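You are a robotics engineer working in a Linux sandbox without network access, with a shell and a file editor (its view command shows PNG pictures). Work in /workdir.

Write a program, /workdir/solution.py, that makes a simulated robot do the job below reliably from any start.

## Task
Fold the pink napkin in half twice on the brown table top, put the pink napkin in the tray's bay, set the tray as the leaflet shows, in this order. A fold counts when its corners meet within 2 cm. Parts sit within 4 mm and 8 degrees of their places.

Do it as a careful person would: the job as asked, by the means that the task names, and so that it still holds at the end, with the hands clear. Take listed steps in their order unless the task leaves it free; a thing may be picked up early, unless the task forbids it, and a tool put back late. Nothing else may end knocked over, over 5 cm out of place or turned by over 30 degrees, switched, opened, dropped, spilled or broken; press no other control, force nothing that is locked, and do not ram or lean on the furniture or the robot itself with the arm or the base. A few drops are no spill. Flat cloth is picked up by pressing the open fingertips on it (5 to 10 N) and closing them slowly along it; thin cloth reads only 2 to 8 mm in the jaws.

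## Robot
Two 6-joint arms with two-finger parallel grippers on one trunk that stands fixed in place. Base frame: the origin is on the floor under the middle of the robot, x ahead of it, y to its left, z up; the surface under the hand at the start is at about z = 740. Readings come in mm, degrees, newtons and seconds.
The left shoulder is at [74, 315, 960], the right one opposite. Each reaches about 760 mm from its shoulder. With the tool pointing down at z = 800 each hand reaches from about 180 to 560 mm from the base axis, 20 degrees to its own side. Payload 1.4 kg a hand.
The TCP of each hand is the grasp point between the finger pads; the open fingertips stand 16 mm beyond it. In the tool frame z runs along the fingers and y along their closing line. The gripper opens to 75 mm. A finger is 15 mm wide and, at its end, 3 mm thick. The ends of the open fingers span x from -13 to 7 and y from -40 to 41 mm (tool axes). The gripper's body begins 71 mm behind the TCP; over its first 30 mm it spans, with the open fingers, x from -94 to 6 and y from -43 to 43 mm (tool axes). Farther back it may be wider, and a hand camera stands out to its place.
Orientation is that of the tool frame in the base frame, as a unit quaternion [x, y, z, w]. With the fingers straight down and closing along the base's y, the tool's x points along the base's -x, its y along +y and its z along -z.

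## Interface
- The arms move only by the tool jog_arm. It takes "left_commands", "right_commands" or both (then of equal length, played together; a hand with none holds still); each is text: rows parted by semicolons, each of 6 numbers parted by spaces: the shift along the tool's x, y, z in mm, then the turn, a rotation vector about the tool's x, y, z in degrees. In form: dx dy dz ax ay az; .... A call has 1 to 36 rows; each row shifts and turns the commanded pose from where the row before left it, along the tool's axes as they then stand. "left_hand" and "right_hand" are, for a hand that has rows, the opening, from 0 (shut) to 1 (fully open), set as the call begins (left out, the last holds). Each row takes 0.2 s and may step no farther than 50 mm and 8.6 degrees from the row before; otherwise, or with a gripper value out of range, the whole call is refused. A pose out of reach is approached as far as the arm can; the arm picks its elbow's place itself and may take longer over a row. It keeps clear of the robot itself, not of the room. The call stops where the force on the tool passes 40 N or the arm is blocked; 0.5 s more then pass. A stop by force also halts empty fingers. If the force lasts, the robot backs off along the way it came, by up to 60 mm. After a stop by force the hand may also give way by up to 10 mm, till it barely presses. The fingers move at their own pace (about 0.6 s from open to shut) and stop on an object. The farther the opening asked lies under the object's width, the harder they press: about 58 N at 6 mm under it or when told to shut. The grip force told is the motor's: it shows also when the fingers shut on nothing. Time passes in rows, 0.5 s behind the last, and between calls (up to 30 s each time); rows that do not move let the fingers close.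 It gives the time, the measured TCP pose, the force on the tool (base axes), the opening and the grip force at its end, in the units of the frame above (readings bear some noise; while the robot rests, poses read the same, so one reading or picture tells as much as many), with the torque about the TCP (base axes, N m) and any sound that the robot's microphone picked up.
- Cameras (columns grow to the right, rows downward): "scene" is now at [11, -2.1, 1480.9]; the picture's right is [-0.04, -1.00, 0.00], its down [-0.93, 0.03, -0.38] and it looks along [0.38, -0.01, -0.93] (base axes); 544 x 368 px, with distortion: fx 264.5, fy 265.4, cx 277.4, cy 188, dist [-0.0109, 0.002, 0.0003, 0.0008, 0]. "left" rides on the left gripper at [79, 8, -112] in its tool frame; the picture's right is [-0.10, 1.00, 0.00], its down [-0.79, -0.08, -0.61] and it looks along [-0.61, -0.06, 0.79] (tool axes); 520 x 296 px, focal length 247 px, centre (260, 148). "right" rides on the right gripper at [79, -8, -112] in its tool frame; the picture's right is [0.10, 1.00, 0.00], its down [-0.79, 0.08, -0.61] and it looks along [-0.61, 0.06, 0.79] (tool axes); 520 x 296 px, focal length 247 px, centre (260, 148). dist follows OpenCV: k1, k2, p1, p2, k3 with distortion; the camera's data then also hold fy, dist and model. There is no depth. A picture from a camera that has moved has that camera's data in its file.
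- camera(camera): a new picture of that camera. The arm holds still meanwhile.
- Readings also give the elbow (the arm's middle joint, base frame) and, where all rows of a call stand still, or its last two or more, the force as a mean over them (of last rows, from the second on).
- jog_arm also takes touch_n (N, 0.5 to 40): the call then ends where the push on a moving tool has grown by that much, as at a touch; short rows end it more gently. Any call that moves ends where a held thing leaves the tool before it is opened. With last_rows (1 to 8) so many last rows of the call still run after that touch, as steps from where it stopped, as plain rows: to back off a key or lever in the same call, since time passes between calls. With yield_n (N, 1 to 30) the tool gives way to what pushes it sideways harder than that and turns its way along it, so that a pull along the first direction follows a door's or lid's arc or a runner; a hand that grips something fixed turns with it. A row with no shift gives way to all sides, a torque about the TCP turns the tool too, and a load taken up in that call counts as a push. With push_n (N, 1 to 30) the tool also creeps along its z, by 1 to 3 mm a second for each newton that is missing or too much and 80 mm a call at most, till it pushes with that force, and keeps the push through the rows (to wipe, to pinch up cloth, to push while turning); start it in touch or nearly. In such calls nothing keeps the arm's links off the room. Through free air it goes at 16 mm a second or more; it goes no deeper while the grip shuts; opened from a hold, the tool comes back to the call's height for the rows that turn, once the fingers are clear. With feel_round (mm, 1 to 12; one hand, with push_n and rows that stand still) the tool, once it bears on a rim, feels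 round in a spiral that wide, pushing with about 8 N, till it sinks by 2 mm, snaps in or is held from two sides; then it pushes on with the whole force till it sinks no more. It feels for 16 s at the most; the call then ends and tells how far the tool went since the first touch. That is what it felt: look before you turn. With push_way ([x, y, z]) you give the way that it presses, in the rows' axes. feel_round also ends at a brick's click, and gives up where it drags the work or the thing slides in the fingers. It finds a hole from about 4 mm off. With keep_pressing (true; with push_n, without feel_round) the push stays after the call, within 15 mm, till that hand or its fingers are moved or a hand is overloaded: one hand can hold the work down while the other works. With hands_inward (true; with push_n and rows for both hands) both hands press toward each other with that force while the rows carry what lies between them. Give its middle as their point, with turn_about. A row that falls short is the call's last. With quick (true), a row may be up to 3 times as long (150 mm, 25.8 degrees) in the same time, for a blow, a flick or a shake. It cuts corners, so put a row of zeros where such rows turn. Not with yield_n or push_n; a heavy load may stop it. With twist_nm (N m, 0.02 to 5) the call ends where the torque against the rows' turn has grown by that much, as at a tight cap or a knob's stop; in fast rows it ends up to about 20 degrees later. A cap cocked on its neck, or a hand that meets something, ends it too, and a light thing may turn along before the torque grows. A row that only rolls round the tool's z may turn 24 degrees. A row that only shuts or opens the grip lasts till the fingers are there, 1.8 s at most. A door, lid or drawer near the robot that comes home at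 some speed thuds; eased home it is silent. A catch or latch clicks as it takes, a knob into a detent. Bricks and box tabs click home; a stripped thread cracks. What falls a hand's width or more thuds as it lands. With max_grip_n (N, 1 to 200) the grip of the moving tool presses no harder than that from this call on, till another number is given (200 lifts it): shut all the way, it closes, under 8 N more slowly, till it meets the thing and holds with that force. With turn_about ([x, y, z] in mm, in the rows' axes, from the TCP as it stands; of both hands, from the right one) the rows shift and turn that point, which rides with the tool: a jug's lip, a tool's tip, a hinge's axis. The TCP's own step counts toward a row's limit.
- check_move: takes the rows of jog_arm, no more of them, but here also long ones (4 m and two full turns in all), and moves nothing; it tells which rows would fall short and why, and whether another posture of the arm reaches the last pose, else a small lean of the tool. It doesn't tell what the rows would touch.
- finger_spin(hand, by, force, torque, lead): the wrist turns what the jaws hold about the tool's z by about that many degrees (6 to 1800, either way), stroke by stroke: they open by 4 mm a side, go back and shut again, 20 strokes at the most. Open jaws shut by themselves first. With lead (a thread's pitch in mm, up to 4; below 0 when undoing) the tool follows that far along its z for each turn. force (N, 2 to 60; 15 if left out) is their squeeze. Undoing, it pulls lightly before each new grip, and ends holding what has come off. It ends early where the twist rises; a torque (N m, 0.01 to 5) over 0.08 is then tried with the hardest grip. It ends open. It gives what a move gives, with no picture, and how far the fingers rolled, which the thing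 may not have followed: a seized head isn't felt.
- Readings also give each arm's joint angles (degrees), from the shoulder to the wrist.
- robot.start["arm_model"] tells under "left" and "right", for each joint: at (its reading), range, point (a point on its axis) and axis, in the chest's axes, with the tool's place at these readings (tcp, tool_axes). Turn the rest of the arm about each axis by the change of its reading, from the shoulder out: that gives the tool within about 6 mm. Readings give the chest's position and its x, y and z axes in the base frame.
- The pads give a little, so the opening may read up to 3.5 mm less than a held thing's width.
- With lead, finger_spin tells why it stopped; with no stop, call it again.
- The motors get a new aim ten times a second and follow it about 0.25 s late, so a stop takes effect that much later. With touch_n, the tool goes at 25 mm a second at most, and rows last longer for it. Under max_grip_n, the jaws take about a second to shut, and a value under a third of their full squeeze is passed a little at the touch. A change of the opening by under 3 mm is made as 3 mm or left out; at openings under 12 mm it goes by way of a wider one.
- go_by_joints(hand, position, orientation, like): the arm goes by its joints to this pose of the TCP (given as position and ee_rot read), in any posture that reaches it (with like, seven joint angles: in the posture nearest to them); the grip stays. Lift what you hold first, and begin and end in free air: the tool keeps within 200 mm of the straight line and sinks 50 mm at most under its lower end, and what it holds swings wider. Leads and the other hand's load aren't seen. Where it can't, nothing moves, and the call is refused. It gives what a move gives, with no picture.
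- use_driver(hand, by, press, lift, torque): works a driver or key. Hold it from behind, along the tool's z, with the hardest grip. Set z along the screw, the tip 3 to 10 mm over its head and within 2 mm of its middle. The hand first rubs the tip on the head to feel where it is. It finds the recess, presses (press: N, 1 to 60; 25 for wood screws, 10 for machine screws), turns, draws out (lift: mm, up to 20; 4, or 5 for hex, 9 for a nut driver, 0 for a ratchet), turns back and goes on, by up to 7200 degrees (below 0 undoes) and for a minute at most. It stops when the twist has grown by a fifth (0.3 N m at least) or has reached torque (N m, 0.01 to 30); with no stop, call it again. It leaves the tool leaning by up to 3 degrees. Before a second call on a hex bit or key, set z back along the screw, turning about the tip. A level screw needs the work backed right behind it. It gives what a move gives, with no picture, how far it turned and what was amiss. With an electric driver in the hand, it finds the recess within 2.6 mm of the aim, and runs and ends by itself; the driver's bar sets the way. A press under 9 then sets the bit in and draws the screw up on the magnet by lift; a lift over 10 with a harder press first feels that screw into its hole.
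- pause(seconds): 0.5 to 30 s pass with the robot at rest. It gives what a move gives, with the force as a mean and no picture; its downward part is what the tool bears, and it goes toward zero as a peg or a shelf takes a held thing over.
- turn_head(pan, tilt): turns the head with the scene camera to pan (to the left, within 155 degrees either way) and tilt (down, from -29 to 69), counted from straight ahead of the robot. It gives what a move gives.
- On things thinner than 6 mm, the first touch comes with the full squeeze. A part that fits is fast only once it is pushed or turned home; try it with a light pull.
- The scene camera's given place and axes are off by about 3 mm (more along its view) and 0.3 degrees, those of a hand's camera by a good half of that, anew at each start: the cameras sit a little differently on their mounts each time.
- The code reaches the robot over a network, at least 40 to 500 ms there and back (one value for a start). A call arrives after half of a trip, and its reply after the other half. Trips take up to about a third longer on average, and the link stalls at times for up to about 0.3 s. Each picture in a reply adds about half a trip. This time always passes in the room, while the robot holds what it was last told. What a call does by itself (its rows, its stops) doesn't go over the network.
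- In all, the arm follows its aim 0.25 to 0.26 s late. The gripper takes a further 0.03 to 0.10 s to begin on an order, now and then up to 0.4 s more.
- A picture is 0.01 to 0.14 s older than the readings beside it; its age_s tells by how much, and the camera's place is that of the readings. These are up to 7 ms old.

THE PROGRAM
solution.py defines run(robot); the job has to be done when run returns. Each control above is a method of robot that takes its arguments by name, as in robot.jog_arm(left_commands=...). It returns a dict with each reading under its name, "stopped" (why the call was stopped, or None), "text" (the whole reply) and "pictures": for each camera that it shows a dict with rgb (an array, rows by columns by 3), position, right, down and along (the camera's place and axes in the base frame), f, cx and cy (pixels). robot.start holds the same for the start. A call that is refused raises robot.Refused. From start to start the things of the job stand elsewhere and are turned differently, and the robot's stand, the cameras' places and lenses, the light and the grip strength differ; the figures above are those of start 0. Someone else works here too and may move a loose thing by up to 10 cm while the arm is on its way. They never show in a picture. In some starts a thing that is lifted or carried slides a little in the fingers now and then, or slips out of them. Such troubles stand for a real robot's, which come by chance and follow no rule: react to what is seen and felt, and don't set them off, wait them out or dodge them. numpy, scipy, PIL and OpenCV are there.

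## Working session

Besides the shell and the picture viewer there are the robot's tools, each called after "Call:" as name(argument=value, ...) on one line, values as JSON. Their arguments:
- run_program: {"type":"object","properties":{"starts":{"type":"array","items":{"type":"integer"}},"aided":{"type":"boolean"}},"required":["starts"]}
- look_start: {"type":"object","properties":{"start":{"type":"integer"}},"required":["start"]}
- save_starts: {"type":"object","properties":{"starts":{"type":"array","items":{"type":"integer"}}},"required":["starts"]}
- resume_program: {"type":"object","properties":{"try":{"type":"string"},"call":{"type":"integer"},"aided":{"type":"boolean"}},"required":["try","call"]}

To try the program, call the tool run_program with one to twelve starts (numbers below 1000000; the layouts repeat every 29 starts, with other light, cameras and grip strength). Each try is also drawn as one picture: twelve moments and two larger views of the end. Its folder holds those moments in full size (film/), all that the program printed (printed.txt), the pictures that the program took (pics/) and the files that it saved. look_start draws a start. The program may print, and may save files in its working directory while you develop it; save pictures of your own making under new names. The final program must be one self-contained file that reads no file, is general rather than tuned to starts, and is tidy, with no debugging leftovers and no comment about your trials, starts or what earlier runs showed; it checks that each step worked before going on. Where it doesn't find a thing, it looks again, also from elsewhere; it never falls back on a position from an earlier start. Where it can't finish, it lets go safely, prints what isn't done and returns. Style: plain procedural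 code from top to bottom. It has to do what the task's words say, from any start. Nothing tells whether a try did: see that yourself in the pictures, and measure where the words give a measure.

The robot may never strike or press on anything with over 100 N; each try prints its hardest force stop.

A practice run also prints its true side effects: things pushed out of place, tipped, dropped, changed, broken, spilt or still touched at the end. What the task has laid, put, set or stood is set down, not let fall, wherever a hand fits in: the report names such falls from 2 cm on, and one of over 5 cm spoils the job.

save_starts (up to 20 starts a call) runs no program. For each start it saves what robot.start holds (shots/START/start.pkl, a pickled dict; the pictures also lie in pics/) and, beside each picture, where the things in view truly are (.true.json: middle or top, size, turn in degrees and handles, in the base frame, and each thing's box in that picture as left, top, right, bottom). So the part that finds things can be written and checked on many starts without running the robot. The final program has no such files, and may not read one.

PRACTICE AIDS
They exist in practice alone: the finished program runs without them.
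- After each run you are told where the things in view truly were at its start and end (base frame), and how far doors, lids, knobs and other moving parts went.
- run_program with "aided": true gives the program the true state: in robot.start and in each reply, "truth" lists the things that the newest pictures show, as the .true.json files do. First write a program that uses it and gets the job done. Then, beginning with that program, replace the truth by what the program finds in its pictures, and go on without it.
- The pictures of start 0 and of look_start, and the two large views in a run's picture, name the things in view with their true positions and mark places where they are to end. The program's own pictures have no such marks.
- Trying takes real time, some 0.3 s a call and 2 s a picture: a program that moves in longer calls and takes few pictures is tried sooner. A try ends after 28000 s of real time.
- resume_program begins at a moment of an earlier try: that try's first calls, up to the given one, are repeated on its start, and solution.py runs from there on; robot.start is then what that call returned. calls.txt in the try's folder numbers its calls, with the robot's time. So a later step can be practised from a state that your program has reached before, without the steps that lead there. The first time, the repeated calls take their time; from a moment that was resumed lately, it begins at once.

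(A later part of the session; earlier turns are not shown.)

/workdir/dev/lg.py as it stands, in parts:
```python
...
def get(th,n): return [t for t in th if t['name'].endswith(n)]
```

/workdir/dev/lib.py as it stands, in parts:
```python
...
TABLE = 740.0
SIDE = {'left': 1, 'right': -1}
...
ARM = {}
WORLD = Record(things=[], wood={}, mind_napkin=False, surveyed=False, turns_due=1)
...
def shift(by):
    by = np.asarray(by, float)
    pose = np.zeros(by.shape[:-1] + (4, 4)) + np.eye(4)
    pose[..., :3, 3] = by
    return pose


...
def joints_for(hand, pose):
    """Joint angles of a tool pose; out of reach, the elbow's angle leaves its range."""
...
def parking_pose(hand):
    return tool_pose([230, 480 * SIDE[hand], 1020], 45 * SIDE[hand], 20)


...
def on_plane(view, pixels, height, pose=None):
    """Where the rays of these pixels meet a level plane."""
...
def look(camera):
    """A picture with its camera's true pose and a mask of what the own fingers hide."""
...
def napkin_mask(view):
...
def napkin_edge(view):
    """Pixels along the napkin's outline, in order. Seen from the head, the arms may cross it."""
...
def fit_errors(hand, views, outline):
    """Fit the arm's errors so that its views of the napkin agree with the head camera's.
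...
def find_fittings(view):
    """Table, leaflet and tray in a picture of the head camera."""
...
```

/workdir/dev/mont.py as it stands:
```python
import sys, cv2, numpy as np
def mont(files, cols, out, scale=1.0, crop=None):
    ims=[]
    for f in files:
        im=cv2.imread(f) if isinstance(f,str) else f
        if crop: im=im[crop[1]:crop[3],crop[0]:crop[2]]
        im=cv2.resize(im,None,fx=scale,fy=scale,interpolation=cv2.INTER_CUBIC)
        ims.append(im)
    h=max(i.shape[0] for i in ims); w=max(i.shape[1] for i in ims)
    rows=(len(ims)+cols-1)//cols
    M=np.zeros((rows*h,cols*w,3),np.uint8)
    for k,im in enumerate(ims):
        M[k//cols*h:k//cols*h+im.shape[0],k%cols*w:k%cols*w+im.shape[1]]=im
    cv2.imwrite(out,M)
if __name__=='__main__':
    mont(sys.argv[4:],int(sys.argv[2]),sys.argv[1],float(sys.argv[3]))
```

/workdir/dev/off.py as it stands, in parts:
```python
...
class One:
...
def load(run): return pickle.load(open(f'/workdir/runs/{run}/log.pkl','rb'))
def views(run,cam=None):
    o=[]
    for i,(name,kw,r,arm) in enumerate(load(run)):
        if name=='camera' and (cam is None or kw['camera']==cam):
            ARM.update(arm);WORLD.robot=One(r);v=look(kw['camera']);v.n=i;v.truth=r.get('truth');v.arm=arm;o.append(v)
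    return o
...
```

```bash
cd /workdir/dev; ls ../runs/084_start552; ls ../runs/084_start552/pics | head -80 | tr '\n' ' '; head -c 1500 ../runs/084_start552/calls.txt; cat t100.py t102.py t103.py t89.py; cat off.py
```

```text
calls.txt
film
film.png
pics
printed.txt
solution.py
000_left.json 000_left.png 000_right.json 000_right.png 000_scene.json 000_scene.png 006_scene.json 006_scene.png 007_scene.json 007_scene.png 010_left.json 010_left.png 012_left.json 012_left.png 015_left.json 015_left.png 018_left.json 018_left.png 020_left.json 020_left.png 023_left.json 023_left.png 026_left.json 026_left.png 030_scene.json 030_scene.png 033_left.json 033_left.png 035_left.json 035_left.png 038_left.json 038_left.png 041_scene.json 041_scene.png 043_right.json 043_right.png 046_right.json 046_right.png 048_right.json 048_right.png 051_right.json 051_right.png 053_right.json 053_right.png 056_right.json 056_right.png 058_right.json 058_right.png 062_scene.json 062_scene.png 064_left.json 064_left.png 074_left.json 074_left.png 089_left.json 089_left.png 092_scene.json 092_scene.png 094_left.json 094_left.png 105_left.json 105_left.png 117_left.json 117_left.png 120_scene.json 120_scene.png 121_scene.json 121_scene.png 130_scene.json 130_scene.png 154_scene.json 154_scene.png 155_scene.json 155_scene.png 156_scene.json 156_scene.png 161_scene.json 161_scene.png 183_scene.json 183_scene.png 1 4.9 s jog_arm
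2 5.7 s go_by_joints
3 6.6 s go_by_joints
4 7.8 s turn_head
5 7.9 s camera
6 14.8 s camera
7 20.4 s jog_arm
8 20.6 s camera
9 23.5 s jog_arm
10 23.6 s camera
11 32.2 s jog_arm
12 32.3 s camera
13 37.7 s jog_arm
14 37.9 s camera
15 42.7 s jog_arm
16 42.8 s camera
17 46.1 s jog_arm
18 46.2 s camera
19 49.5 s jog_arm
20 49.6 s camera
21 61.3 s jog_arm
22 62.1 s go_by_joints
23 62.3 s camera
24 71.5 s jog_arm
25 71.7 s camera
26 74.0 s jog_arm
27 74.1 s camera
28 77.2 s jog_arm
29 77.3 s camera
30 81.2 s jog_arm
31 82.1 s go_by_joints
32 100.1 s camera
33 104.9 s jog_arm
34 105.0 s camera
35 107.8 s jog_arm
36 108.0 s camera
37 110.2 s jog_arm
38 110.4 s camera
39 115.5 s jog_arm
40 115.7 s camera
41 120.3 s jog_arm
42 120.5 s camera
43 123.6 s jog_arm
44 123.8 s camera
45 127.0 s jog_arm
46 127.2 s camera
47 132.8 s jog_arm
48 133.6 s go_by_joints
49 133.8 s camera
50 139.9 s jog_arm
51 140.1 s camera
52 142.7 s jog_arm
53 144.6 s jog_arm
54 147.2 s jog_arm
55 148.8 s jog_arm
56 149.9 s jog_arm
57 153.3 s jog_arm
58 154.3 s jog_arm
59 154.5 s camera
60 156.6 s jog_arm
61 157.8 s jog_arm
62 158.9 s jog_arm
63 159.9 s jog_arm
64 161.0 s jog_arm
65 162.1 s jog_arm
66 163.1 s jog_arm
67 164.2 s jog_arm
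68 165.3 s jog_arm
69 167.1 s jog_arm
70 170.2 s jog_arm
71 171.0 s go_by_joints
72 171.2 s camera
73 174.9 s jog_arm
74 175.8 s go_by_joints
75 175.9 s camera
76 184.4 s jog_arm
77 184.6 s camera
78 187.1 s jog_arm
79 188.2 s jog_arm
80 189.3 s jog_arm
81 190.3 s jog_from off import *
ims=[]
for run in sys.argv[1:]:
    d=open('../runs/%s/dbg.txt'%run).read().split('\n')
    a=[int(l.split()[0][1:]) for l in d if ' landed ' in l][0];b=[int(l.split()[0][1:]) for l in d if 'CHECKPOINT 4' in l][0]
    Lg=load(run);ok=[i for i,l in enumerate(Lg) if 'refused' not in l[2]];a,b=ok[a],ok[b]
    V=[v for v in views(run) if a<=v.n<=b]
    S=[v for v in V if v.camera=='scene'];R=[v for v in V if v.camera=='right']
    ims.append(cv2.resize(bgr(R[0]),(703,400)))
    for v in (S[0],S[-1]):
        m=napkin_mask(v);y,x=np.argwhere(m).mean(0).astype(int)
        im=cv2.resize(bgr(v)[y-40:y+40,x-40:x+40],(400,400),interpolation=cv2.INTER_CUBIC);ims.append(im)
    ims[-3:]=[np.hstack(ims[-3:])];cv2.putText(ims[-1],run[-3:],(2,14),0,.5,(0,255,0),1)
cv2.imwrite('/tmp/m.png',np.vstack(ims))
from off import *
ims=[]
for run in sys.argv[1:]:
    d=open('../runs/%s/dbg.txt'%run).read().split('\n')
    a=[int(l.split()[0][1:]) for l in d if ' landed ' in l][0]
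    Lg=load(run);ok=[i for i,l in enumerate(Lg) if 'refused' not in l[2]];a=ok[a]
    v=[v for v in views(run,'right') if a<=v.n][0]
    g=cv2.GaussianBlur(v.rgb.mean(-1),(0,0),1.0)[:130,80:320];m=napkin_mask(v)[:130,80:320]
    med=np.median(g[m]);im=np.clip(128+(g/med-1)*600,0,255).astype(np.uint8)
    im=cv2.cvtColor(cv2.resize(im,None,fx=2,fy=2,interpolation=cv2.INTER_CUBIC),cv2.COLOR_GRAY2BGR)
    if v.truth:
        for t in v.truth:
            if 'own_corners' in t:
                for k,c in enumerate(t['own_corners']): dots(im,project(v,np.array(c,float))-[80,0],2,(0,0,255) if k in(1,2) else (255,0,0),2)
    cv2.putText(im,run[-3:],(2,250),0,.5,(0,255,0),1);ims.append(im)
mont(ims,3,'/tmp/m.png')
from off import *
ims=[];run=sys.argv[1];a=int(sys.argv[2])
for v in views(run,'scene'):
    if v.n>=a:
        m=napkin_mask(v);y,x=np.argwhere(m).mean(0).astype(int)
        g=v.rgb.mean(-1);med=np.median(g[m]);g=np.clip(128+(g/med-1)*400,0,255).astype(np.uint8)
        im=cv2.cvtColor(cv2.resize(g[y-36:y+36,x-40:x+40],None,fx=4,fy=4,interpolation=cv2.INTER_CUBIC),cv2.COLOR_GRAY2BGR)
        cv2.putText(im,str(v.n),(2,14),0,.5,(0,255,0),1);ims.append(im)
mont(ims[:int(sys.argv[3])],5,'/tmp/m.png')
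from off import *
# t89.py run from to cols [scale]: all pictures between two calls
run,a,b,c=sys.argv[1],int(sys.argv[2]),int(sys.argv[3]),int(sys.argv[4]);ims=[]
for v in views(run):
    if a<=v.n<=b:
        im=np.zeros((368,544,3),np.uint8);x=bgr(v,1);im[:x.shape[0],:x.shape[1]]=x
        cv2.putText(im,'%d %s'%(v.n,v.camera),(2,14),0,.5,(0,255,0),1);ims.append(im)
mont(ims,c,'/tmp/m.png')
import sys; sys.path.insert(0,'/workdir/dev')
import lib as L, numpy as np, pickle, cv2, json, copy, time
from lib import *
from mont import mont
from lg import shot, get
np.set_printoptions(precision=1,suppress=True,linewidth=170)
L.dbg=lambda *a: print(*[('%.1f'%x if isinstance(x,float) else x) for x in a])
class One:
    def __init__(s,r): s.r=r
    def camera(s,camera): return s.r
def load(run): return pickle.load(open(f'/workdir/runs/{run}/log.pkl','rb'))
def views(run,cam=None):
    o=[]
    for i,(name,kw,r,arm) in enumerate(load(run)):
        if name=='camera' and (cam is None or kw['camera']==cam):
            ARM.update(arm);WORLD.robot=One(r);v=look(kw['camera']);v.n=i;v.truth=r.get('truth');v.arm=arm;o.append(v)
    return o
def shotview(s,cam='scene'):
    d,th=shot(s);start_arms(d);WORLD.robot=One(d);return look(cam),th
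def bgr(v,k=1): return cv2.resize(v.rgb[...,::-1].astype(np.uint8),None,fx=k,fy=k,interpolation=cv2.INTER_CUBIC)
def dots(im,px,k=1,c=(0,255,0),r=1):
    for p in np.reshape(px,(-1,2)):
        if abs(p).max()<5000: cv2.circle(im,tuple(((p+.5)*k-.5).round().astype(int).tolist()),r,c,-1)
    return im
def world_from_shot(s):
    "truth world of a saved start; hands parked"
    d,th=shot(s);start_arms(d)
    for h in SIDE: ARM[h].joints=joints_for(h,parking_pose(h))
    WORLD.things=[];nap=None
    for t in th:
        kind=t['name'].split()[-1];c=np.array(t.get('centre',t.get('top')))
        if kind in PROFILE: WORLD.things.append(Record(kind=kind,seat=None,shown=0,pose=shift(c)@turn(Z,t['yaw'])@turn(Y,t['tilt'])@shift([0,0,-height_of(kind)/2])))
        if kind=='tray': WORLD.tray=shift([*c[:2],TABLE])@turn(Z,t['yaw']+90)
        if kind=='napkin': nap=np.array(t['own_corners'])
    lf=[t for t in th if t['name']=='leaflet']
    WORLD.leaflet=shift([*lf[0]['centre'][:2],TABLE])@turn(Z,lf[0]['yaw']+90)@shift([-96,0,0]) if lf else shift([nap[:,0].max()+25,nap[:,1].mean(),TABLE])
    WORLD.table=place_of(WORLD.tray)+[190,325,0]
    return nap
def truth_things(truth):
    o=[]
    for t in truth or []:
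        kind=t['name'].split()[-1];c=np.array(t.get('centre',t.get('top')))
        if kind in PROFILE: o.append(Record(kind=kind,c=c,pose=shift(c)@turn(Z,t['yaw'])@turn(Y,t['tilt'])@shift([0,0,-height_of(kind)/2])))
        if kind=='tray': WORLD.tray=shift([*c[:2],TABLE])@turn(Z,t['yaw']+90)
    WORLD.leaflet=shift([900,0,740]);WORLD.things=o
    return o
def draw(v,t,pose,k=2,im=None,c=(0,255,0)):
    im=bgr(v,k) if im is None else im
    p,n,m=seen_outline(v,t,pose)
    return dots(im,project(v,carried(pose,p)),k,c,1) if len(p) else im
def crop(im,v,t,pose,k,size=420):
    c=project(v,carried(pose,np.array([[0,0,height_of(t.kind)/2]])))[0]*k
    return cv2.getRectSubPix(im,(size,size),tuple(c.astype(float)))
```

```bash
cd /workdir/dev; cat > t104.py <<'E'
# t104.py runs...: napkin crops of scene pictures of a final build
from off import *
import glob,os
def sv(f):
    j=json.load(open(f[:-4]+'.json'));j=j.get('camera',j) if isinstance(j.get('camera'),dict) else j
    rgb=cv2.imread(f)[...,::-1].astype(np.float32)
    return Record(camera='scene',rgb=rgb,hidden=np.zeros(rgb.shape[:2],bool))
rows=[]
for run in sys.argv[1:]:
    fs=sorted(glob.glob('../runs/%s/pics/*_scene.png'%run));S=[]
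    for f in fs:
        v=sv(f);m=napkin_mask(v)
        if m.sum()<100: continue
        y,x=np.argwhere(m).mean(0).astype(int);S.append((os.path.basename(f)[:3],m.sum(),x,y,v))
    A=S[1][1]
    # first picture in which it is quartered
    k=[i for i,s in enumerate(S) if s[1]<0.36*A and i>5]
    k0=k[0]
    pick=[i for i in range(k0) if S[i][1]>0.4*A][-2:][:1]+list(range(k0,k0+1))
    x0=S[k0][2];kb=[i for i in k if S[i][2]>x0+40][0]
    pick+= [kb-1,kb]
    ims=[]
    for i in pick:
        n,a,x,y,v=S[i];w=70 if i==pick[0] else 42
        g=cv2.GaussianBlur(v.rgb.mean(-1),(0,0),0.5);m=napkin_mask(v);g=np.clip(128+(g/np.median(g[m])-1)*400,0,255).astype(np.uint8)
        im=cv2.cvtColor(cv2.resize(cv2.getRectSubPix(g,(2*w,84),(float(x),float(y))),None,fx=4,fy=4,interpolation=cv2.INTER_CUBIC),cv2.COLOR_GRAY2BGR)
        cv2.putText(im,run[-3:]+' '+n,(2,14),0,.5,(0,255,0),1);ims.append(im)
    rows.append(np.hstack(ims))
cv2.imwrite('/tmp/m.png',np.vstack(rows))
E
python3 t104.py 084_start552 084_start560 084_start562 084_start564 084_start566; cp /tmp/m.png /tmp/m1.png; python3 t104.py 084_start553 084_start555 084_start557 084_start559 084_start565
```

```text
(no output)
```

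View /tmp/m1.png

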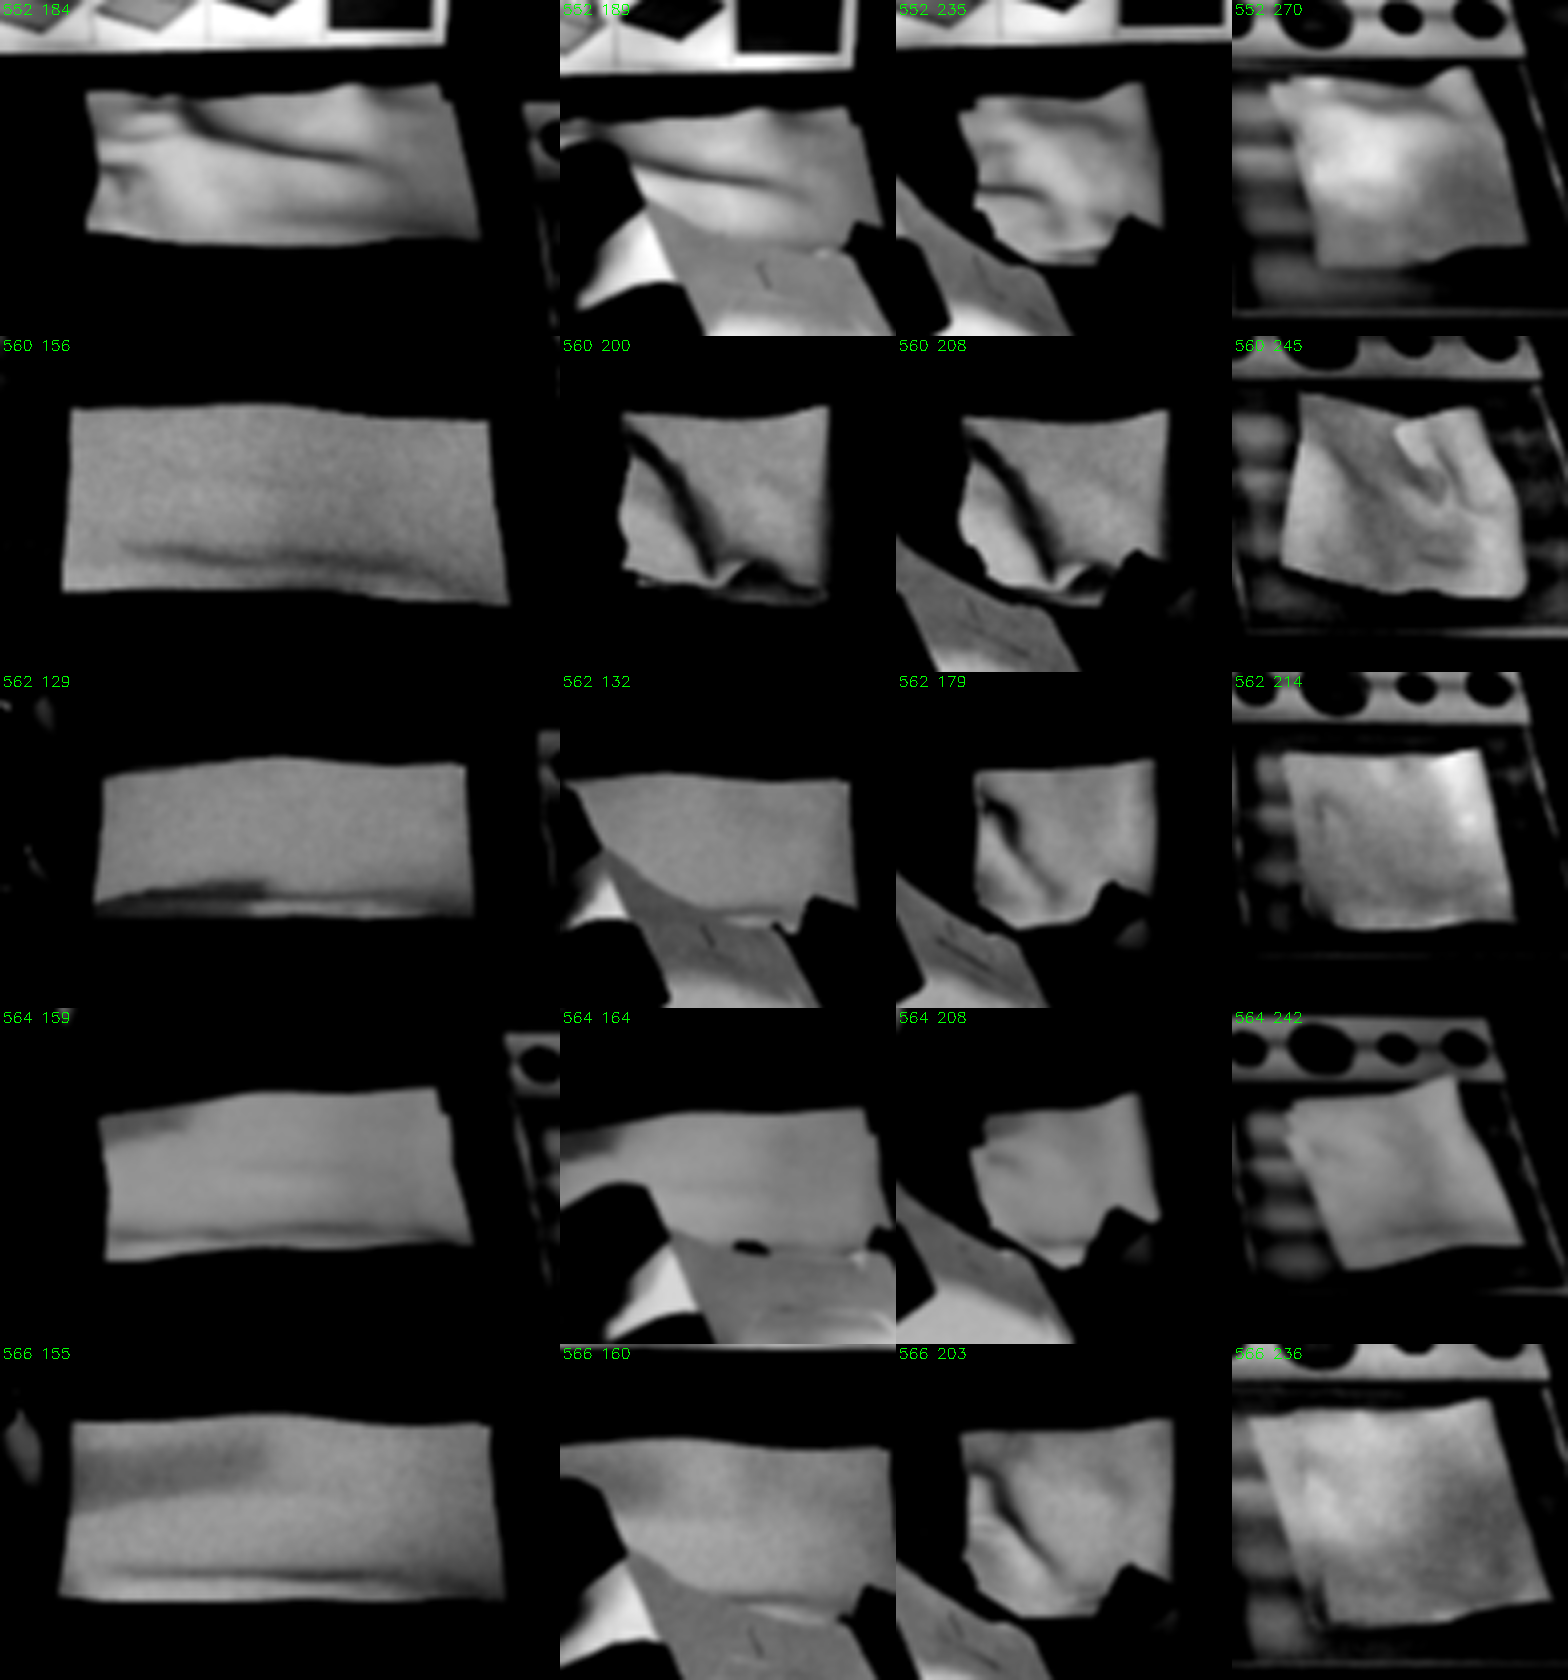

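```bash
cd /workdir/dev; cat > t105.py <<'E'
# t105.py cols size run:n,n,n ...: napkin crops
from off import *
import glob,os
ims=[]
for a in sys.argv[2:]:
    run,ns=a.split(':');lo,hi=map(int,ns.split('-'))
    for f in sorted(glob.glob('../runs/%s/pics/*_scene.png'%run)):
        n=int(os.path.basename(f).split('_')[0])
        if not lo<=n<=hi: continue
        rgb=cv2.imread(f)[...,::-1].astype(np.float32);v=Record(camera='scene',rgb=rgb,hidden=np.zeros(rgb.shape[:2],bool))
        m=napkin_mask(v);y,x=np.argwhere(m).mean(0).astype(int)
        g=cv2.GaussianBlur(v.rgb.mean(-1),(0,0),0.5);g=np.clip(150+(g/np.median(g[m])-1)*260,0,255).astype(np.uint8)
        im=cv2.cvtColor(cv2.resize(cv2.getRectSubPix(g,(150,130),(float(x),float(y))),None,fx=2,fy=2,interpolation=cv2.INTER_CUBIC),cv2.COLOR_GRAY2BGR)
        cv2.putText(im,run[-3:]+' %d'%n,(2,14),0,.5,(0,255,0),1);ims.append(im)
mont(ims,int(sys.argv[1]),'/tmp/m.png')
E
python3 t105.py 5 084_start552:120-185 084_start564:90-160; for s in 552 564; do ls ../runs/084_start$s/pics/*scene.png | xargs -n1 basename | cut -c1-3 | head -24 | tr '\n' ' '; echo; done
```

```text
000 006 007 030 041 062 092 120 121 130 154 155 156 161 183 184 185 189 228 229 230 235 270 271 
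000 006 007 029 041 063 092 093 100 121 122 123 135 158 159 160 164 200 201 202 208 242 243 257 
```

View /tmp/m.png

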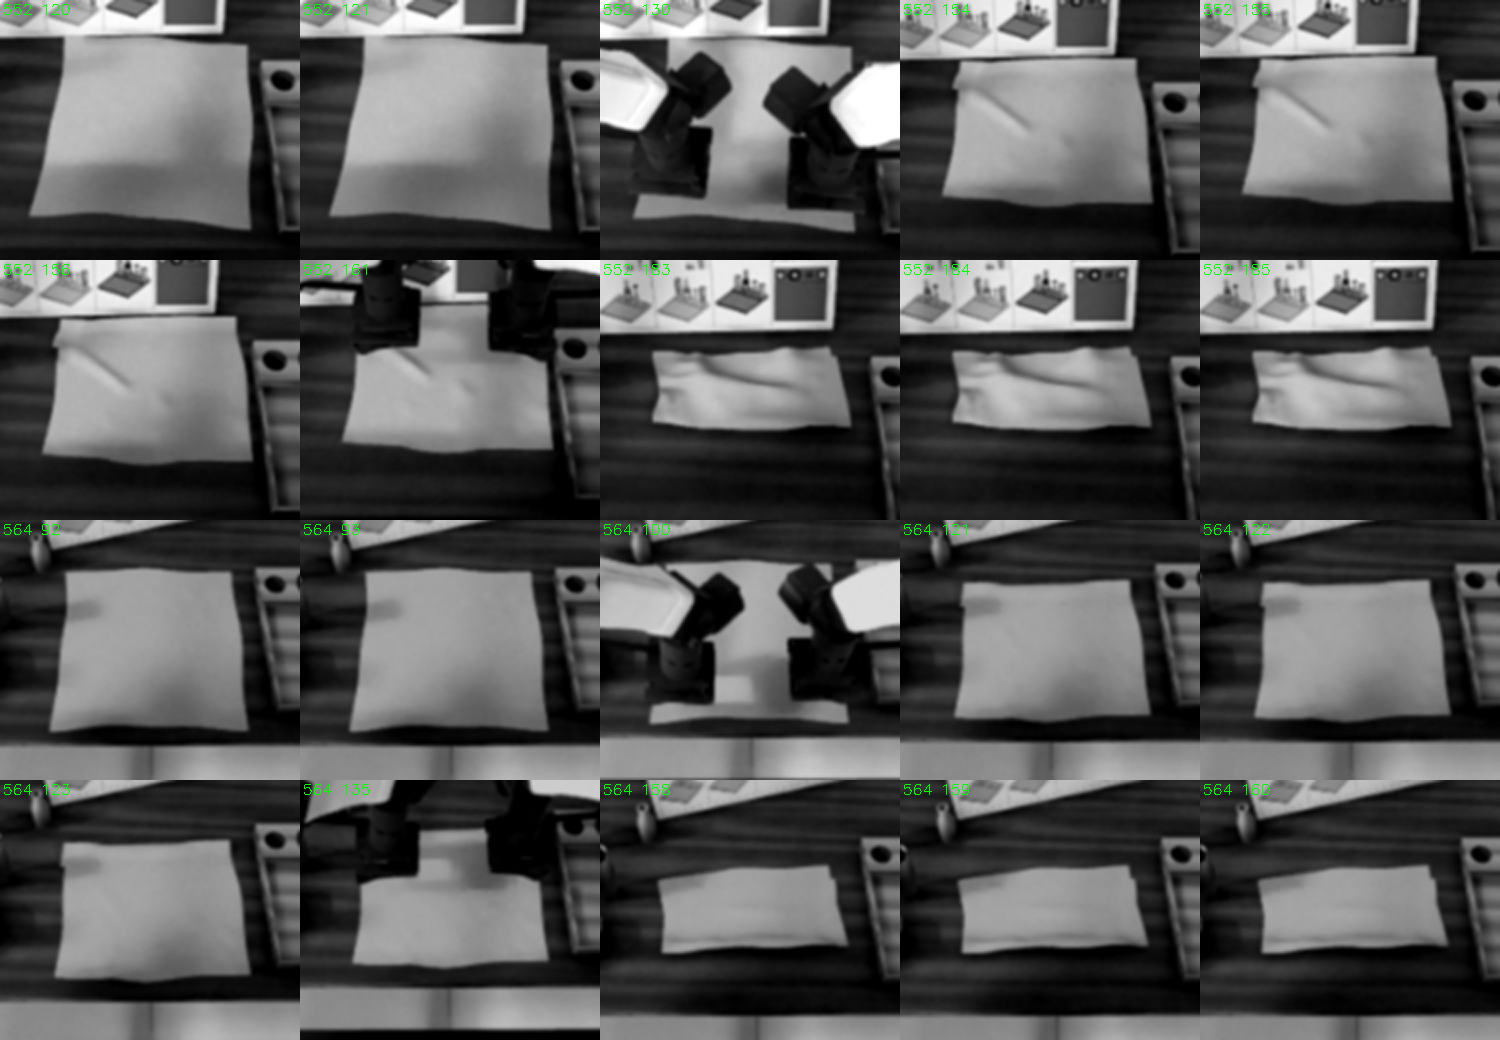

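```bash
cd /workdir/dev; cat > t106.py <<'E'
# quartered napkin on the table, for whole runs
from off import *
import glob,os
ims=[]
for d in sorted(sum([glob.glob('../runs/'+g) for g in sys.argv[1:]],[])):
    S=[]
    for f in sorted(glob.glob(d+'/pics/*_scene.png'))[1:28]:
        rgb=cv2.imread(f)[...,::-1].astype(np.float32);v=Record(camera='scene',rgb=rgb,hidden=np.zeros(rgb.shape[:2],bool))
        m=napkin_mask(v)
        if m.sum()<100: continue
        p=np.argwhere(m);S.append((os.path.basename(f)[:3],m,p.mean(0),np.ptp(p,axis=0),v))
    W=S[1][3][1]
    k=[i for i in range(4,len(S)-1) if S[i][3][1]<0.66*W and abs(S[i+1][1].sum()-S[i][1].sum())<60 and int(S[i+1][0])==int(S[i][0])+1][0]
    n,m,(y,x),_,v=S[k]
    g=cv2.GaussianBlur(v.rgb.mean(-1),(0,0),0.5);g=np.clip(140+(g/np.median(g[m])-1)*350,0,255).astype(np.uint8)
    im=cv2.cvtColor(cv2.resize(cv2.getRectSubPix(g,(66,62),(float(x),float(y))),None,fx=4,fy=4,interpolation=cv2.INTER_CUBIC),cv2.COLOR_GRAY2BGR)
    cv2.putText(im,d[-3:]+' '+n,(2,14),0,.5,(0,255,0),1);ims.append(im)
mont(ims,6,'/tmp/m.png')
E
python3 t106.py '080*' '084*'; cat t79.py; python3 t79.py '079*'; python3 t79.py '078*'
```

```text
import glob,re,sys,numpy as np
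# per-stage offsets of the top pair from the bottom pair
def nums(s): return np.array([float(x) for x in re.findall(r'-?\d+\.?\d*',re.sub(r'c\d(-c\d)?','',s))])
for d in sorted(sum((glob.glob('../runs/'+g) for g in sys.argv[1:]),[])):
    L=[l.split(' ',2)[2] for l in open(d+'/dbg.txt').read().split('\n') if l.count(' ')>2]
    o=d[9:11]+' '+d[17:];on=0
    for l in L:
        t=l.split()[0]
        if t=='NAP2': on=1;n=nums(l);o+=' [%d,%d %d,%d]'%(n[3],n[4],n[9],n[10])
        if not on: continue
        if t=='VAR': o+=l[3:]
        if t=='MISHAP': o+=' !'+l.split()[-3]
        if t in('landed','alone','rolled','NAP3','crease','corner','there','NAP4'):
            n=nums(l[len(t):])
            if 'MAX' not in l: o+=' %s(w%.1f)'%(t[:3],n[-2] if t=='crease' else n[-1]);continue
            o+=' %s(%d,%d %d,%d%s%s)'%(t[:3] if t[0]!='N' else t,n[4],n[8],n[5],n[9],' z%d'%max(n[12:14]) if max(n[12:14])>6 else '',' w%.1f'%(n[-2] if t=='crease' else n[-1]) if t in('crease','corner') else '')
            if t[0]=='N': o+='=%d t%d'%(n[15],n[16])+('\n      ' if t=='NAP3' else '')
    print(o)
79 494 [742,-3 0,-5] cre(w1.9) cor(w2.2) lan(-14,-46 -23,-51 z47) alo(-11,-45 -20,-50 z45) NAP3(-9,-2 -12,-6)=13 t24
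       cre(-8,-3 -10,-8 w1.9) cor(-9,-2 -9,-6 w8.4) alo(-9,-3 -10,-7) the(-8,-3 -4,-22) NAP4(-8,-3 -4,-22)=22 t28
79 495 [742,-2 0,-2] cre(w1.7) cor(w1.9) lan(3,-43 1,-47 z43) alo(5,-41 3,-47 z41) NAP3(6,-5 9,-11)=14 t24
       cre(6,-4 10,-11 w2.4) cor(6,-5 6,-13 w2.4) alo(6,-5 6,-13) the(6,-8 6,-15) NAP4(6,-8 6,-15)=16 t31
79 499 [742,-3 0,-5] cre(w1.8) cor(w2.2) lan(-7,-35 -12,-39 z41) alo(0,-35 -6,-39 z38) NAP3(3,5 3,0)=10 t20
       cre(2,5 3,0 w2.9) cor(3,1 1,-3 w2.5) alo(3,1 1,-3) the(4,-1 2,-6) NAP4(4,-1 1,-5)=6 t28 !has !has !has !has
79 501 [741,1 2,-1] cre(w1.9) cor(w2.1) lan(-5,-40 -8,-44 z50) alo(-4,-39 -7,-43 z51) NAP3(-2,1 1,-4)=6 t27
       cre(-1,0 2,-4 w3.5) cor(1,0 5,-6 w3.3) alo(1,-1 5,-7) the(2,-2 4,-8) NAP4(2,-2 4,-8)=9 t30 !the
79 504 [741,1 1,-4] cre(w1.9) cor(w2.3) lan(-5,-49 -10,-52 z46) alo(-2,-49 -7,-53 z48) NAP3(0,-8 2,-12)=12 t28
       cre(0,-8 2,-12 w1.9) cor(1,-8 3,-14 w2.7) alo(1,-8 3,-14) the(2,-10 3,-15) NAP4(2,-9 3,-15)=15 t35
79 506 [741,-2 2,-5] cre(w1.9) cor(w1.9) lan(-12,-39 -18,-43 z43) alo(-8,-39 -15,-43 z41) NAP3(-6,1 -7,-3 z7)=10 t25
       cre(-5,1 -6,-4 w2.3) cor(-4,1 -6,-4 w3.0) alo(-4,1 -6,-4) the(-1,-1 -3,-5) NAP4(-2,-2 -4,-5)=8 t26 !not !not
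79 507 [744,5 -2,-2] cre(w1.8) cor(w2.1) lan(-5,-39 -10,-43 z40) alo(0,-41 -4,-45 z40) NAP3(7,-3 8,-6)=11 t38
       cre(9,-5 11,-9 w2.4) cor(11,-4 12,-8 w3.0) alo(11,-4 12,-7) the(10,-8 8,-9) NAP4(11,-8 9,-8)=13 t37 !missed
79 509 [742,-3 0,-3] cre(w1.8) cor(w2.1) lan(3,-42 0,-47 z39) alo(7,-40 4,-45 z42) NAP3(6,-4 9,-10)=13 t25
       cre(7,-4 10,-12 w1.8) cor(6,-4 8,-12 w2.9) alo(6,-4 8,-12) the(9,-7 9,-14) NAP4(9,-8 9,-14)=16 t28 !in !in !has !take
79 512 [744,-4 -2,-3] cre(w1.8) cor(w2.0) lan(-14,-38 -20,-41 z45) alo(-13,-43 -18,-46 z40) NAP3(-7,0 -7,-4)=8 t28
       cre(-5,0 -6,-5 w1.8) cor(-4,-5 -5,-9 w3.2) alo(-5,-5 -5,-9) the(-5,-5 -6,-9) NAP4(-5,-5 -6,-9)=10 t31 !it
79 514 [742,-2 0,-2] cre(w1.9) cor(w2.2) lan(-5,-42 -10,-46 z49) alo(0,-40 -5,-43 z49) NAP3(5,-1 4,-5)=8 t26
       cre(6,-1 6,-5 w2.8) cor(3,-3 2,-7 w2.5) alo(3,-3 2,-7) the(2,-6 2,-10) NAP4(3,-6 3,-9)=9 t31 !in
79 517 [743,5 -1,-1] cre(w2.0) cor(w2.2) lan(-4,-37 -7,-42 z44) alo(1,-38 -2,-42 z40) NAP3(0,0 4,-2)=8 t37
       cre(3,0 8,-3 w3.7) cor(7,-1 10,0 w2.6) alo(7,-1 9,0) the(6,0 7,1) NAP4(6,0 7,2)=8 t36
79 521 [743,0 -1,-3] cre(w1.9) cor(w2.1) lan(-14,-36 -21,-41 z41) alo(-7,-44 -14,-49 z40) NAP3(-6,-3 -6,-7 z10)=13 t28
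       cre(-4,-4 -4,-8 w2.9) cor(-3,-4 -2,-8 w2.4) alo(-3,-4 -3,-9) the(-1,-4 -2,-9) NAP4(-1,-4 -2,-8)=8 t32 !missed
78 435 [742,1 0,0] cre(w1.9) cor(w2.2) lan(-3,-45 -7,-51 z42) alo(-2,-47 -6,-53 z42) NAP3(-2,-5 4,-9)=10 t27
       cre(0,-5 7,-9 w2.7) cor(0,-5 7,-8 w3.2) alo(0,-5 7,-8) the(2,-6 8,-10) NAP4(2,-6 8,-10)=12 t37
78 436 [741,-27 0,-12] cre(w1.9) cor(w1.9) lan(3,-40 -3,-43 z41) alo(8,-41 2,-44 z43) NAP3(7,-2 6,-9)=32 t20
       cre(7,-3 6,-10 w1.9) cor(8,-4 7,-10 w2.7) alo(8,-4 7,-10) the(7,-6 6,-12) NAP4(7,-6 5,-12)=27 t27 !missed
78 438 [742,-2 0,-1] cre(w1.8) cor(w2.2) lan(-11,-39 -17,-44 z43) alo(-8,-42 -14,-47 z40) NAP3(-9,-2 -9,-5)=10 t28
       cre(-7,-2 -4,-5 w3.4) cor(-4,-3 0,-5 w2.5) alo(-5,-3 -1,-5) the(-3,-2 -3,-5) NAP4(-3,-2 -3,-5)=6 t34 !has !has !has !take !take !take
78 440 [741,1 1,-1] cre(w1.9) cor(w2.2) lan(-3,-44 -10,-50 z44) alo(0,-43 -7,-48 z39) NAP3(-3,-4 -1,-9 z14)=16 t29
       cre(-2,-4 2,-9 w1.9) cor(-2,-4 1,-10 w2.6) alo(-2,-4 1,-10) the(-1,-5 1,-12) NAP4(-1,-5 1,-11)=11 t32 !has !missed !missed !has !take !take !take !take
78 444 [745,-1 -3,-1] cre(w1.8) cor(w2.1) lan(-5,-24 -9,-28 z37) alo(-2,-23 -6,-27 z33) NAP3(-6,11 -5,7 z9)=18 t27
       cre(-5,11 -2,7 w1.8) cor(-3,7 1,0 w8.0) alo(-2,6 2,-1) the(-1,3 1,-4) NAP4(0,3 2,-5)=8 t37 !where
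78 445 [744,1 -2,-2] cre(w1.9) cor(w2.2) lan(-5,-38 -7,-42 z38) alo(-4,-39 -6,-43 z35) NAP3(0,-1 3,-4)=7 t26
       cre(2,-2 5,-5 w3.2) cor(6,-7 6,-7 w3.0) alo(6,-8 6,-7) the(7,-11 6,-10) NAP4(8,-11 8,-11)=14 t45 !in
78 447 [743,3 -1,-1] cre(w1.7) cor(w2.0) lan(-6,-36 -8,-39 z42) alo(0,-35 -2,-38 z39) NAP3(2,4 5,1)=9 t37
       cre(4,4 9,1 w1.7) cor(3,3 4,-1 w3.4) alo(3,3 4,-1) the(5,-2 5,-8) NAP4(4,-2 4,-8)=9 t31 !the !the
78 450 [742,-3 0,-4] cre(w2.0) cor(w2.0) lan(-13,-39 -18,-42 z43) alo(-9,-41 -14,-44 z38) NAP3(-5,-2 -5,-5)=7 t24
       cre(-5,-2 -5,-8 w1.6) cor(-11,-5 -7,-16 w2.3) alo(-11,-5 -7,-16) the(-11,-5 -6,-18) NAP4(-11,-5 -6,-19)=20 t46
78 452 [742,-2 0,-1] cre(w2.0) cor(w2.1) lan(-11,-35 -13,-37 z39) alo(-18,-36 -20,-38 z37) NAP3(-17,-25 -11,-24 z35)=46 t38
       cre(-18,-25 -12,-24 z35 w2.0) cor(-27,-24 -19,-23 z36 w3.4) alo(-28,-21 -20,-21 z35) the(-30,3 -17,-3) NAP4(-31,2 -18,-2)=31 t40 !missed
78 458 [741,1 1,-3] cre(w1.9) cor(w2.2) lan(-11,-36 -16,-39 z37) alo(-9,-36 -14,-38 z37) NAP3(-6,2 -4,-1)=7 t30
       cre(-5,2 -3,-1 w3.4) cor(-5,1 -1,-3 w2.5) alo(-5,1 -1,-3) the(-3,0 -1,-5) NAP4(-4,0 -1,-5)=5 t28 !where
78 462 [741,2 1,-5] cre(w2.0) cor(w2.0) lan(-10,-34 -19,-39 z45) alo(-6,-35 -15,-41 z43) NAP3(-2,4 -4,1)=13 t24
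       cre(1,3 -2,0 w3.4) cor(3,2 0,0 w2.4) alo(2,2 0,0) the(5,-1 1,-4) NAP4(5,0 1,-3)=10 t37
78 468 [742,-2 0,-4] cre(w1.9) cor(w2.2) lan(-7,-38 -12,-42 z39) alo(-2,-42 -7,-45 z37) NAP3(1,-3 0,-9 z13)=15 t22
       cre(3,-4 3,-9 w3.3) cor(5,-4 6,-9 w3.0) alo(5,-4 6,-9) the(6,-6 5,-11) NAP4(6,-6 5,-10)=11 t35 !where
```

View /tmp/m.png

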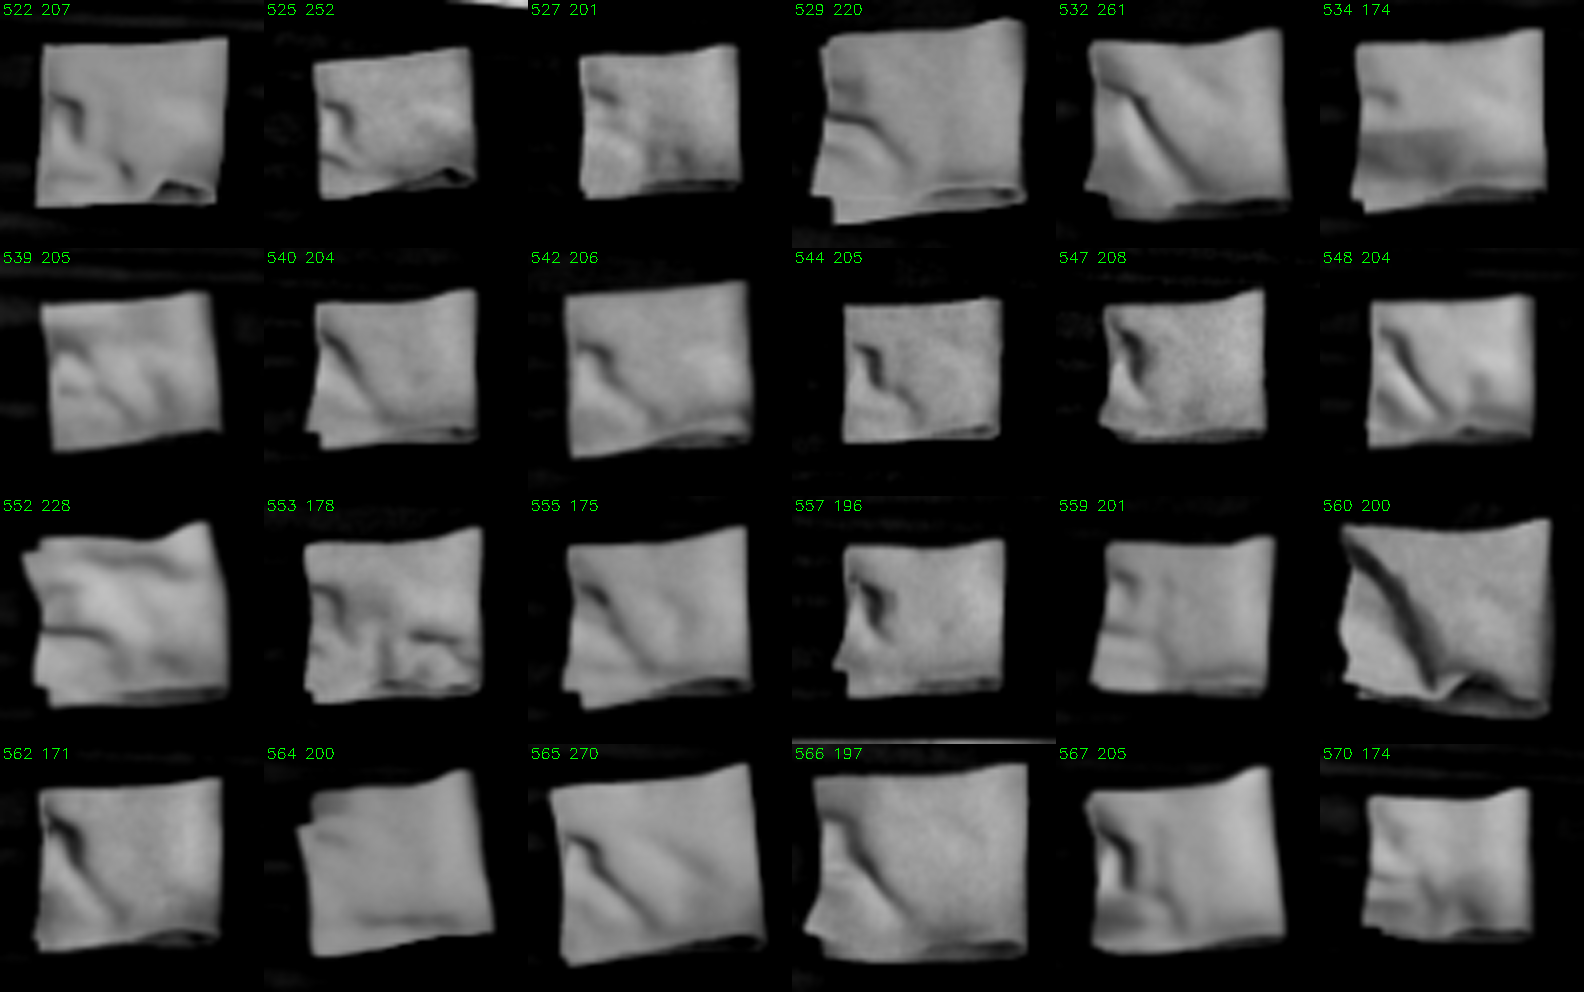

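```bash
cd /workdir/dev; cat ../runs/084_start566/pics/010_left.json; echo; cat > t107.py <<'E'
# offline calibration of a run that has no log
from off import *
import glob,os
L.dbg=lambda *a:None
mounts={}
for run in ('080_start522','080_start547'):
    V=views(run)
    for h in SIDE:
        m=[v for v in V if v.camera==h][0].mount
        if h in mounts: print(h,abs(m-mounts[h]).max())
        mounts[h]=m
def fview(f):
    j=json.load(open(f[:-4]+'.json'));cam=f[:-4].split('_')[-1];j=dict(j);j['rgb']=cv2.imread(f)[...,::-1]
    for h in SIDE: ARM[h].joints=joints_for(h,parking_pose(h));ARM[h].width=75
    if cam in SIDE:
        p=shift(j['position']);p[:3,:3]=np.transpose([j['right'],j['down'],j['along']]);ARM[cam].joints=joints_for(cam,p@inv(mounts[cam]))
    WORLD.robot=One({'pictures':{cam:j}});return look(cam)
out={}
for run in sys.argv[1:]:
    for h in SIDE: ARM[h].errors=np.zeros(12)
    fs=sorted(glob.glob('../runs/%s/pics/*.png'%run))[3:];sc=[f for f in fs if 'scene' in f]
    find_fittings(fview(sc[0]));e={}
    for h in SIDE:
        first=[f for f in fs if h in os.path.basename(f)][0];s=[f for f in sc if f<first][-1];nx=[f for f in sc if f>first][0]
        v=fview(s);o=on_plane(v,napkin_edge(v),TABLE+2);vs=[]
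        for f in fs:
            if s<f<nx and h in os.path.basename(f):
                v=fview(f);v.edge=napkin_edge(v)[::3];vs+=[v]*(len(v.edge)>40)
        e[h],miss=fit_errors(h,vs,o);print(run,h,len(vs),e[h],'%.2f'%miss)
    out[int(run[-3:])]={h:e[h].round(3).tolist() for h in SIDE}
open('errs.txt','w').write('ERRS=%r\n'%out)
E
time python3 t107.py 084_start566 084_start562 084_start560 084_start564 084_start552 084_start555
```

```text
{"position": [213.0, 166.1, 1032.7], "right": [0.7511, 0.6602, 0.005], "down": [0.4861, -0.5581, 0.6725], "along": [0.4468, -0.5027, -0.7401], "f": 247.0, "cx": 260.0, "cy": 148.0, "age_s": 0.093}
left 0.7473325677407274
right 1.646394665997036
084_start566 left 7 [-1.5  0.1  2.  -1.6  0.3 -1.5  0.8 -1.3  4.4 -3.3  2.4 -0.8] 0.51
084_start566 right 7 [-0.8 -0.8  1.5  1.2 -1.6 -1.5 11.1  8.5 -3.3 -4.  -0.2  2.1] 0.35
084_start562 left 7 [ -0.9  -0.4   1.   -5.   -1.    4.2 -16.9   0.7   1.7  -4.4   3.3   2.4] 0.43
084_start562 right 7 [-0.9  0.1  0.9 -1.8 -1.2 -1.3 -3.1  1.4  0.3 -2.9  0.5  1.2] 0.43
084_start560 left 7 [-0.8 -0.4  1.1 -0.9 -0.4 -3.3  0.4 -2.5  1.3  0.3  4.3  0.4] 0.61
084_start560 right 7 [  0.1  -0.5   0.5  -4.1   0.7  -0.9 -12.4   2.6   1.1   2.6  -0.4  -1.4] 0.41
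084_start564 left 7 [ -1.5   0.3  -0.1  -5.2  -2.7  -1.7 -23.1   5.6   1.7  -2.2   1.9   1.6] 0.46
084_start564 right 7 [ 0.  -0.8  1.6  1.6  0.2 -0.7 12.5  6.7 -0.3 -4.5 -1.2  2.2] 0.40
084_start552 left 7 [ -2.2   0.8   2.3  -5.2  -4.5   1.4 -16.1   6.1  11.7  -2.9   3.4  -2. ] 0.57
084_start552 right 7 [-0.7 -0.6  1.6 -1.3  0.1 -4.  -2.5  7.6 -0.9 -6.4 -2.4  2.1] 0.44
084_start555 left 7 [  0.3  -0.8   0.3  -2.3   0.9   0.4 -13.    1.9  -1.6   0.6  -1.   -1.5] 0.45
084_start555 right 7 [-0.1 -0.2  0.3  3.  -0.3 -2.3 10.5  0.5 -5.  -7.  -0.2  3.7] 0.45
real	0m44.679s
user	1m3.484s
sys	0m0.880s
```

```bash
cd /workdir/dev; cat > t108.py <<'E'
# fold 1: movement of the near corners in the pinch against the mismatch after the fold
from off import *
import glob,os,re
for d in sorted(sum([glob.glob('../runs/'+g) for g in sys.argv[1:]],[])):
    if not os.path.exists(d+'/dbg.txt'): continue
    T=open(d+'/dbg.txt').read().split('\n')
    def cs(l):
        n=np.array([float(x) for x in re.findall(r'-?\d+\.?\d*',re.sub(r'c\d(-c\d)?|NAP\d','',l.split(' ',2)[2]))]);c0=n[:3];c1=c0+n[6:9];return np.array([c0,c1,c1+n[9:12],c0+n[3:6]])
    i=[k for k,l in enumerate(T) if ' NAP2 c0' in l and 'c2-c1' in l]
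    if not i: continue
    i=i[0];p=[k for k in range(i) if ' pinched c0' in T[k]]
    b=[k for k in range(i) if ' NAP1 c0' in T[k]]
    if not p or not b or b[-1]>p[-1]: continue
    A,B,E=cs(T[b[-1]]),cs(T[p[-1]]),cs(T[i]);rock=[l for l in T[b[-1]:p[-1]] if 'rock' in l]
    print(d[8:11],d[-3:],'near',(B-A)[[3,2],0],'far',(B-A)[[0,1],0],'miss',E[[3,2],0]-E[[0,1],0],E[[3,2],1]-E[[0,1],1],T[p[-1]].split('[')[-1],rock[0].split('rock')[1],'|',rock[-1].split('rock')[1] if rock else '')
E
python3 t108.py '07[4-9]*'
```

```text
Traceback (most recent call last):
  File "/workdir/dev/t108.py", line 15, in <module>
    print(d[8:11],d[-3:],'near',(B-A)[[3,2],0],'far',(B-A)[[0,1],0],'miss',E[[3,2],0]-E[[0,1],0],E[[3,2],1]-E[[0,1],1],T[p[-1]].split('[')[-1],rock[0].split('rock')[1],'|',rock[-1].split('rock')[1] if rock else '')
                                                                                                                                               ~~~~^^^
IndexError: list index out of range
```

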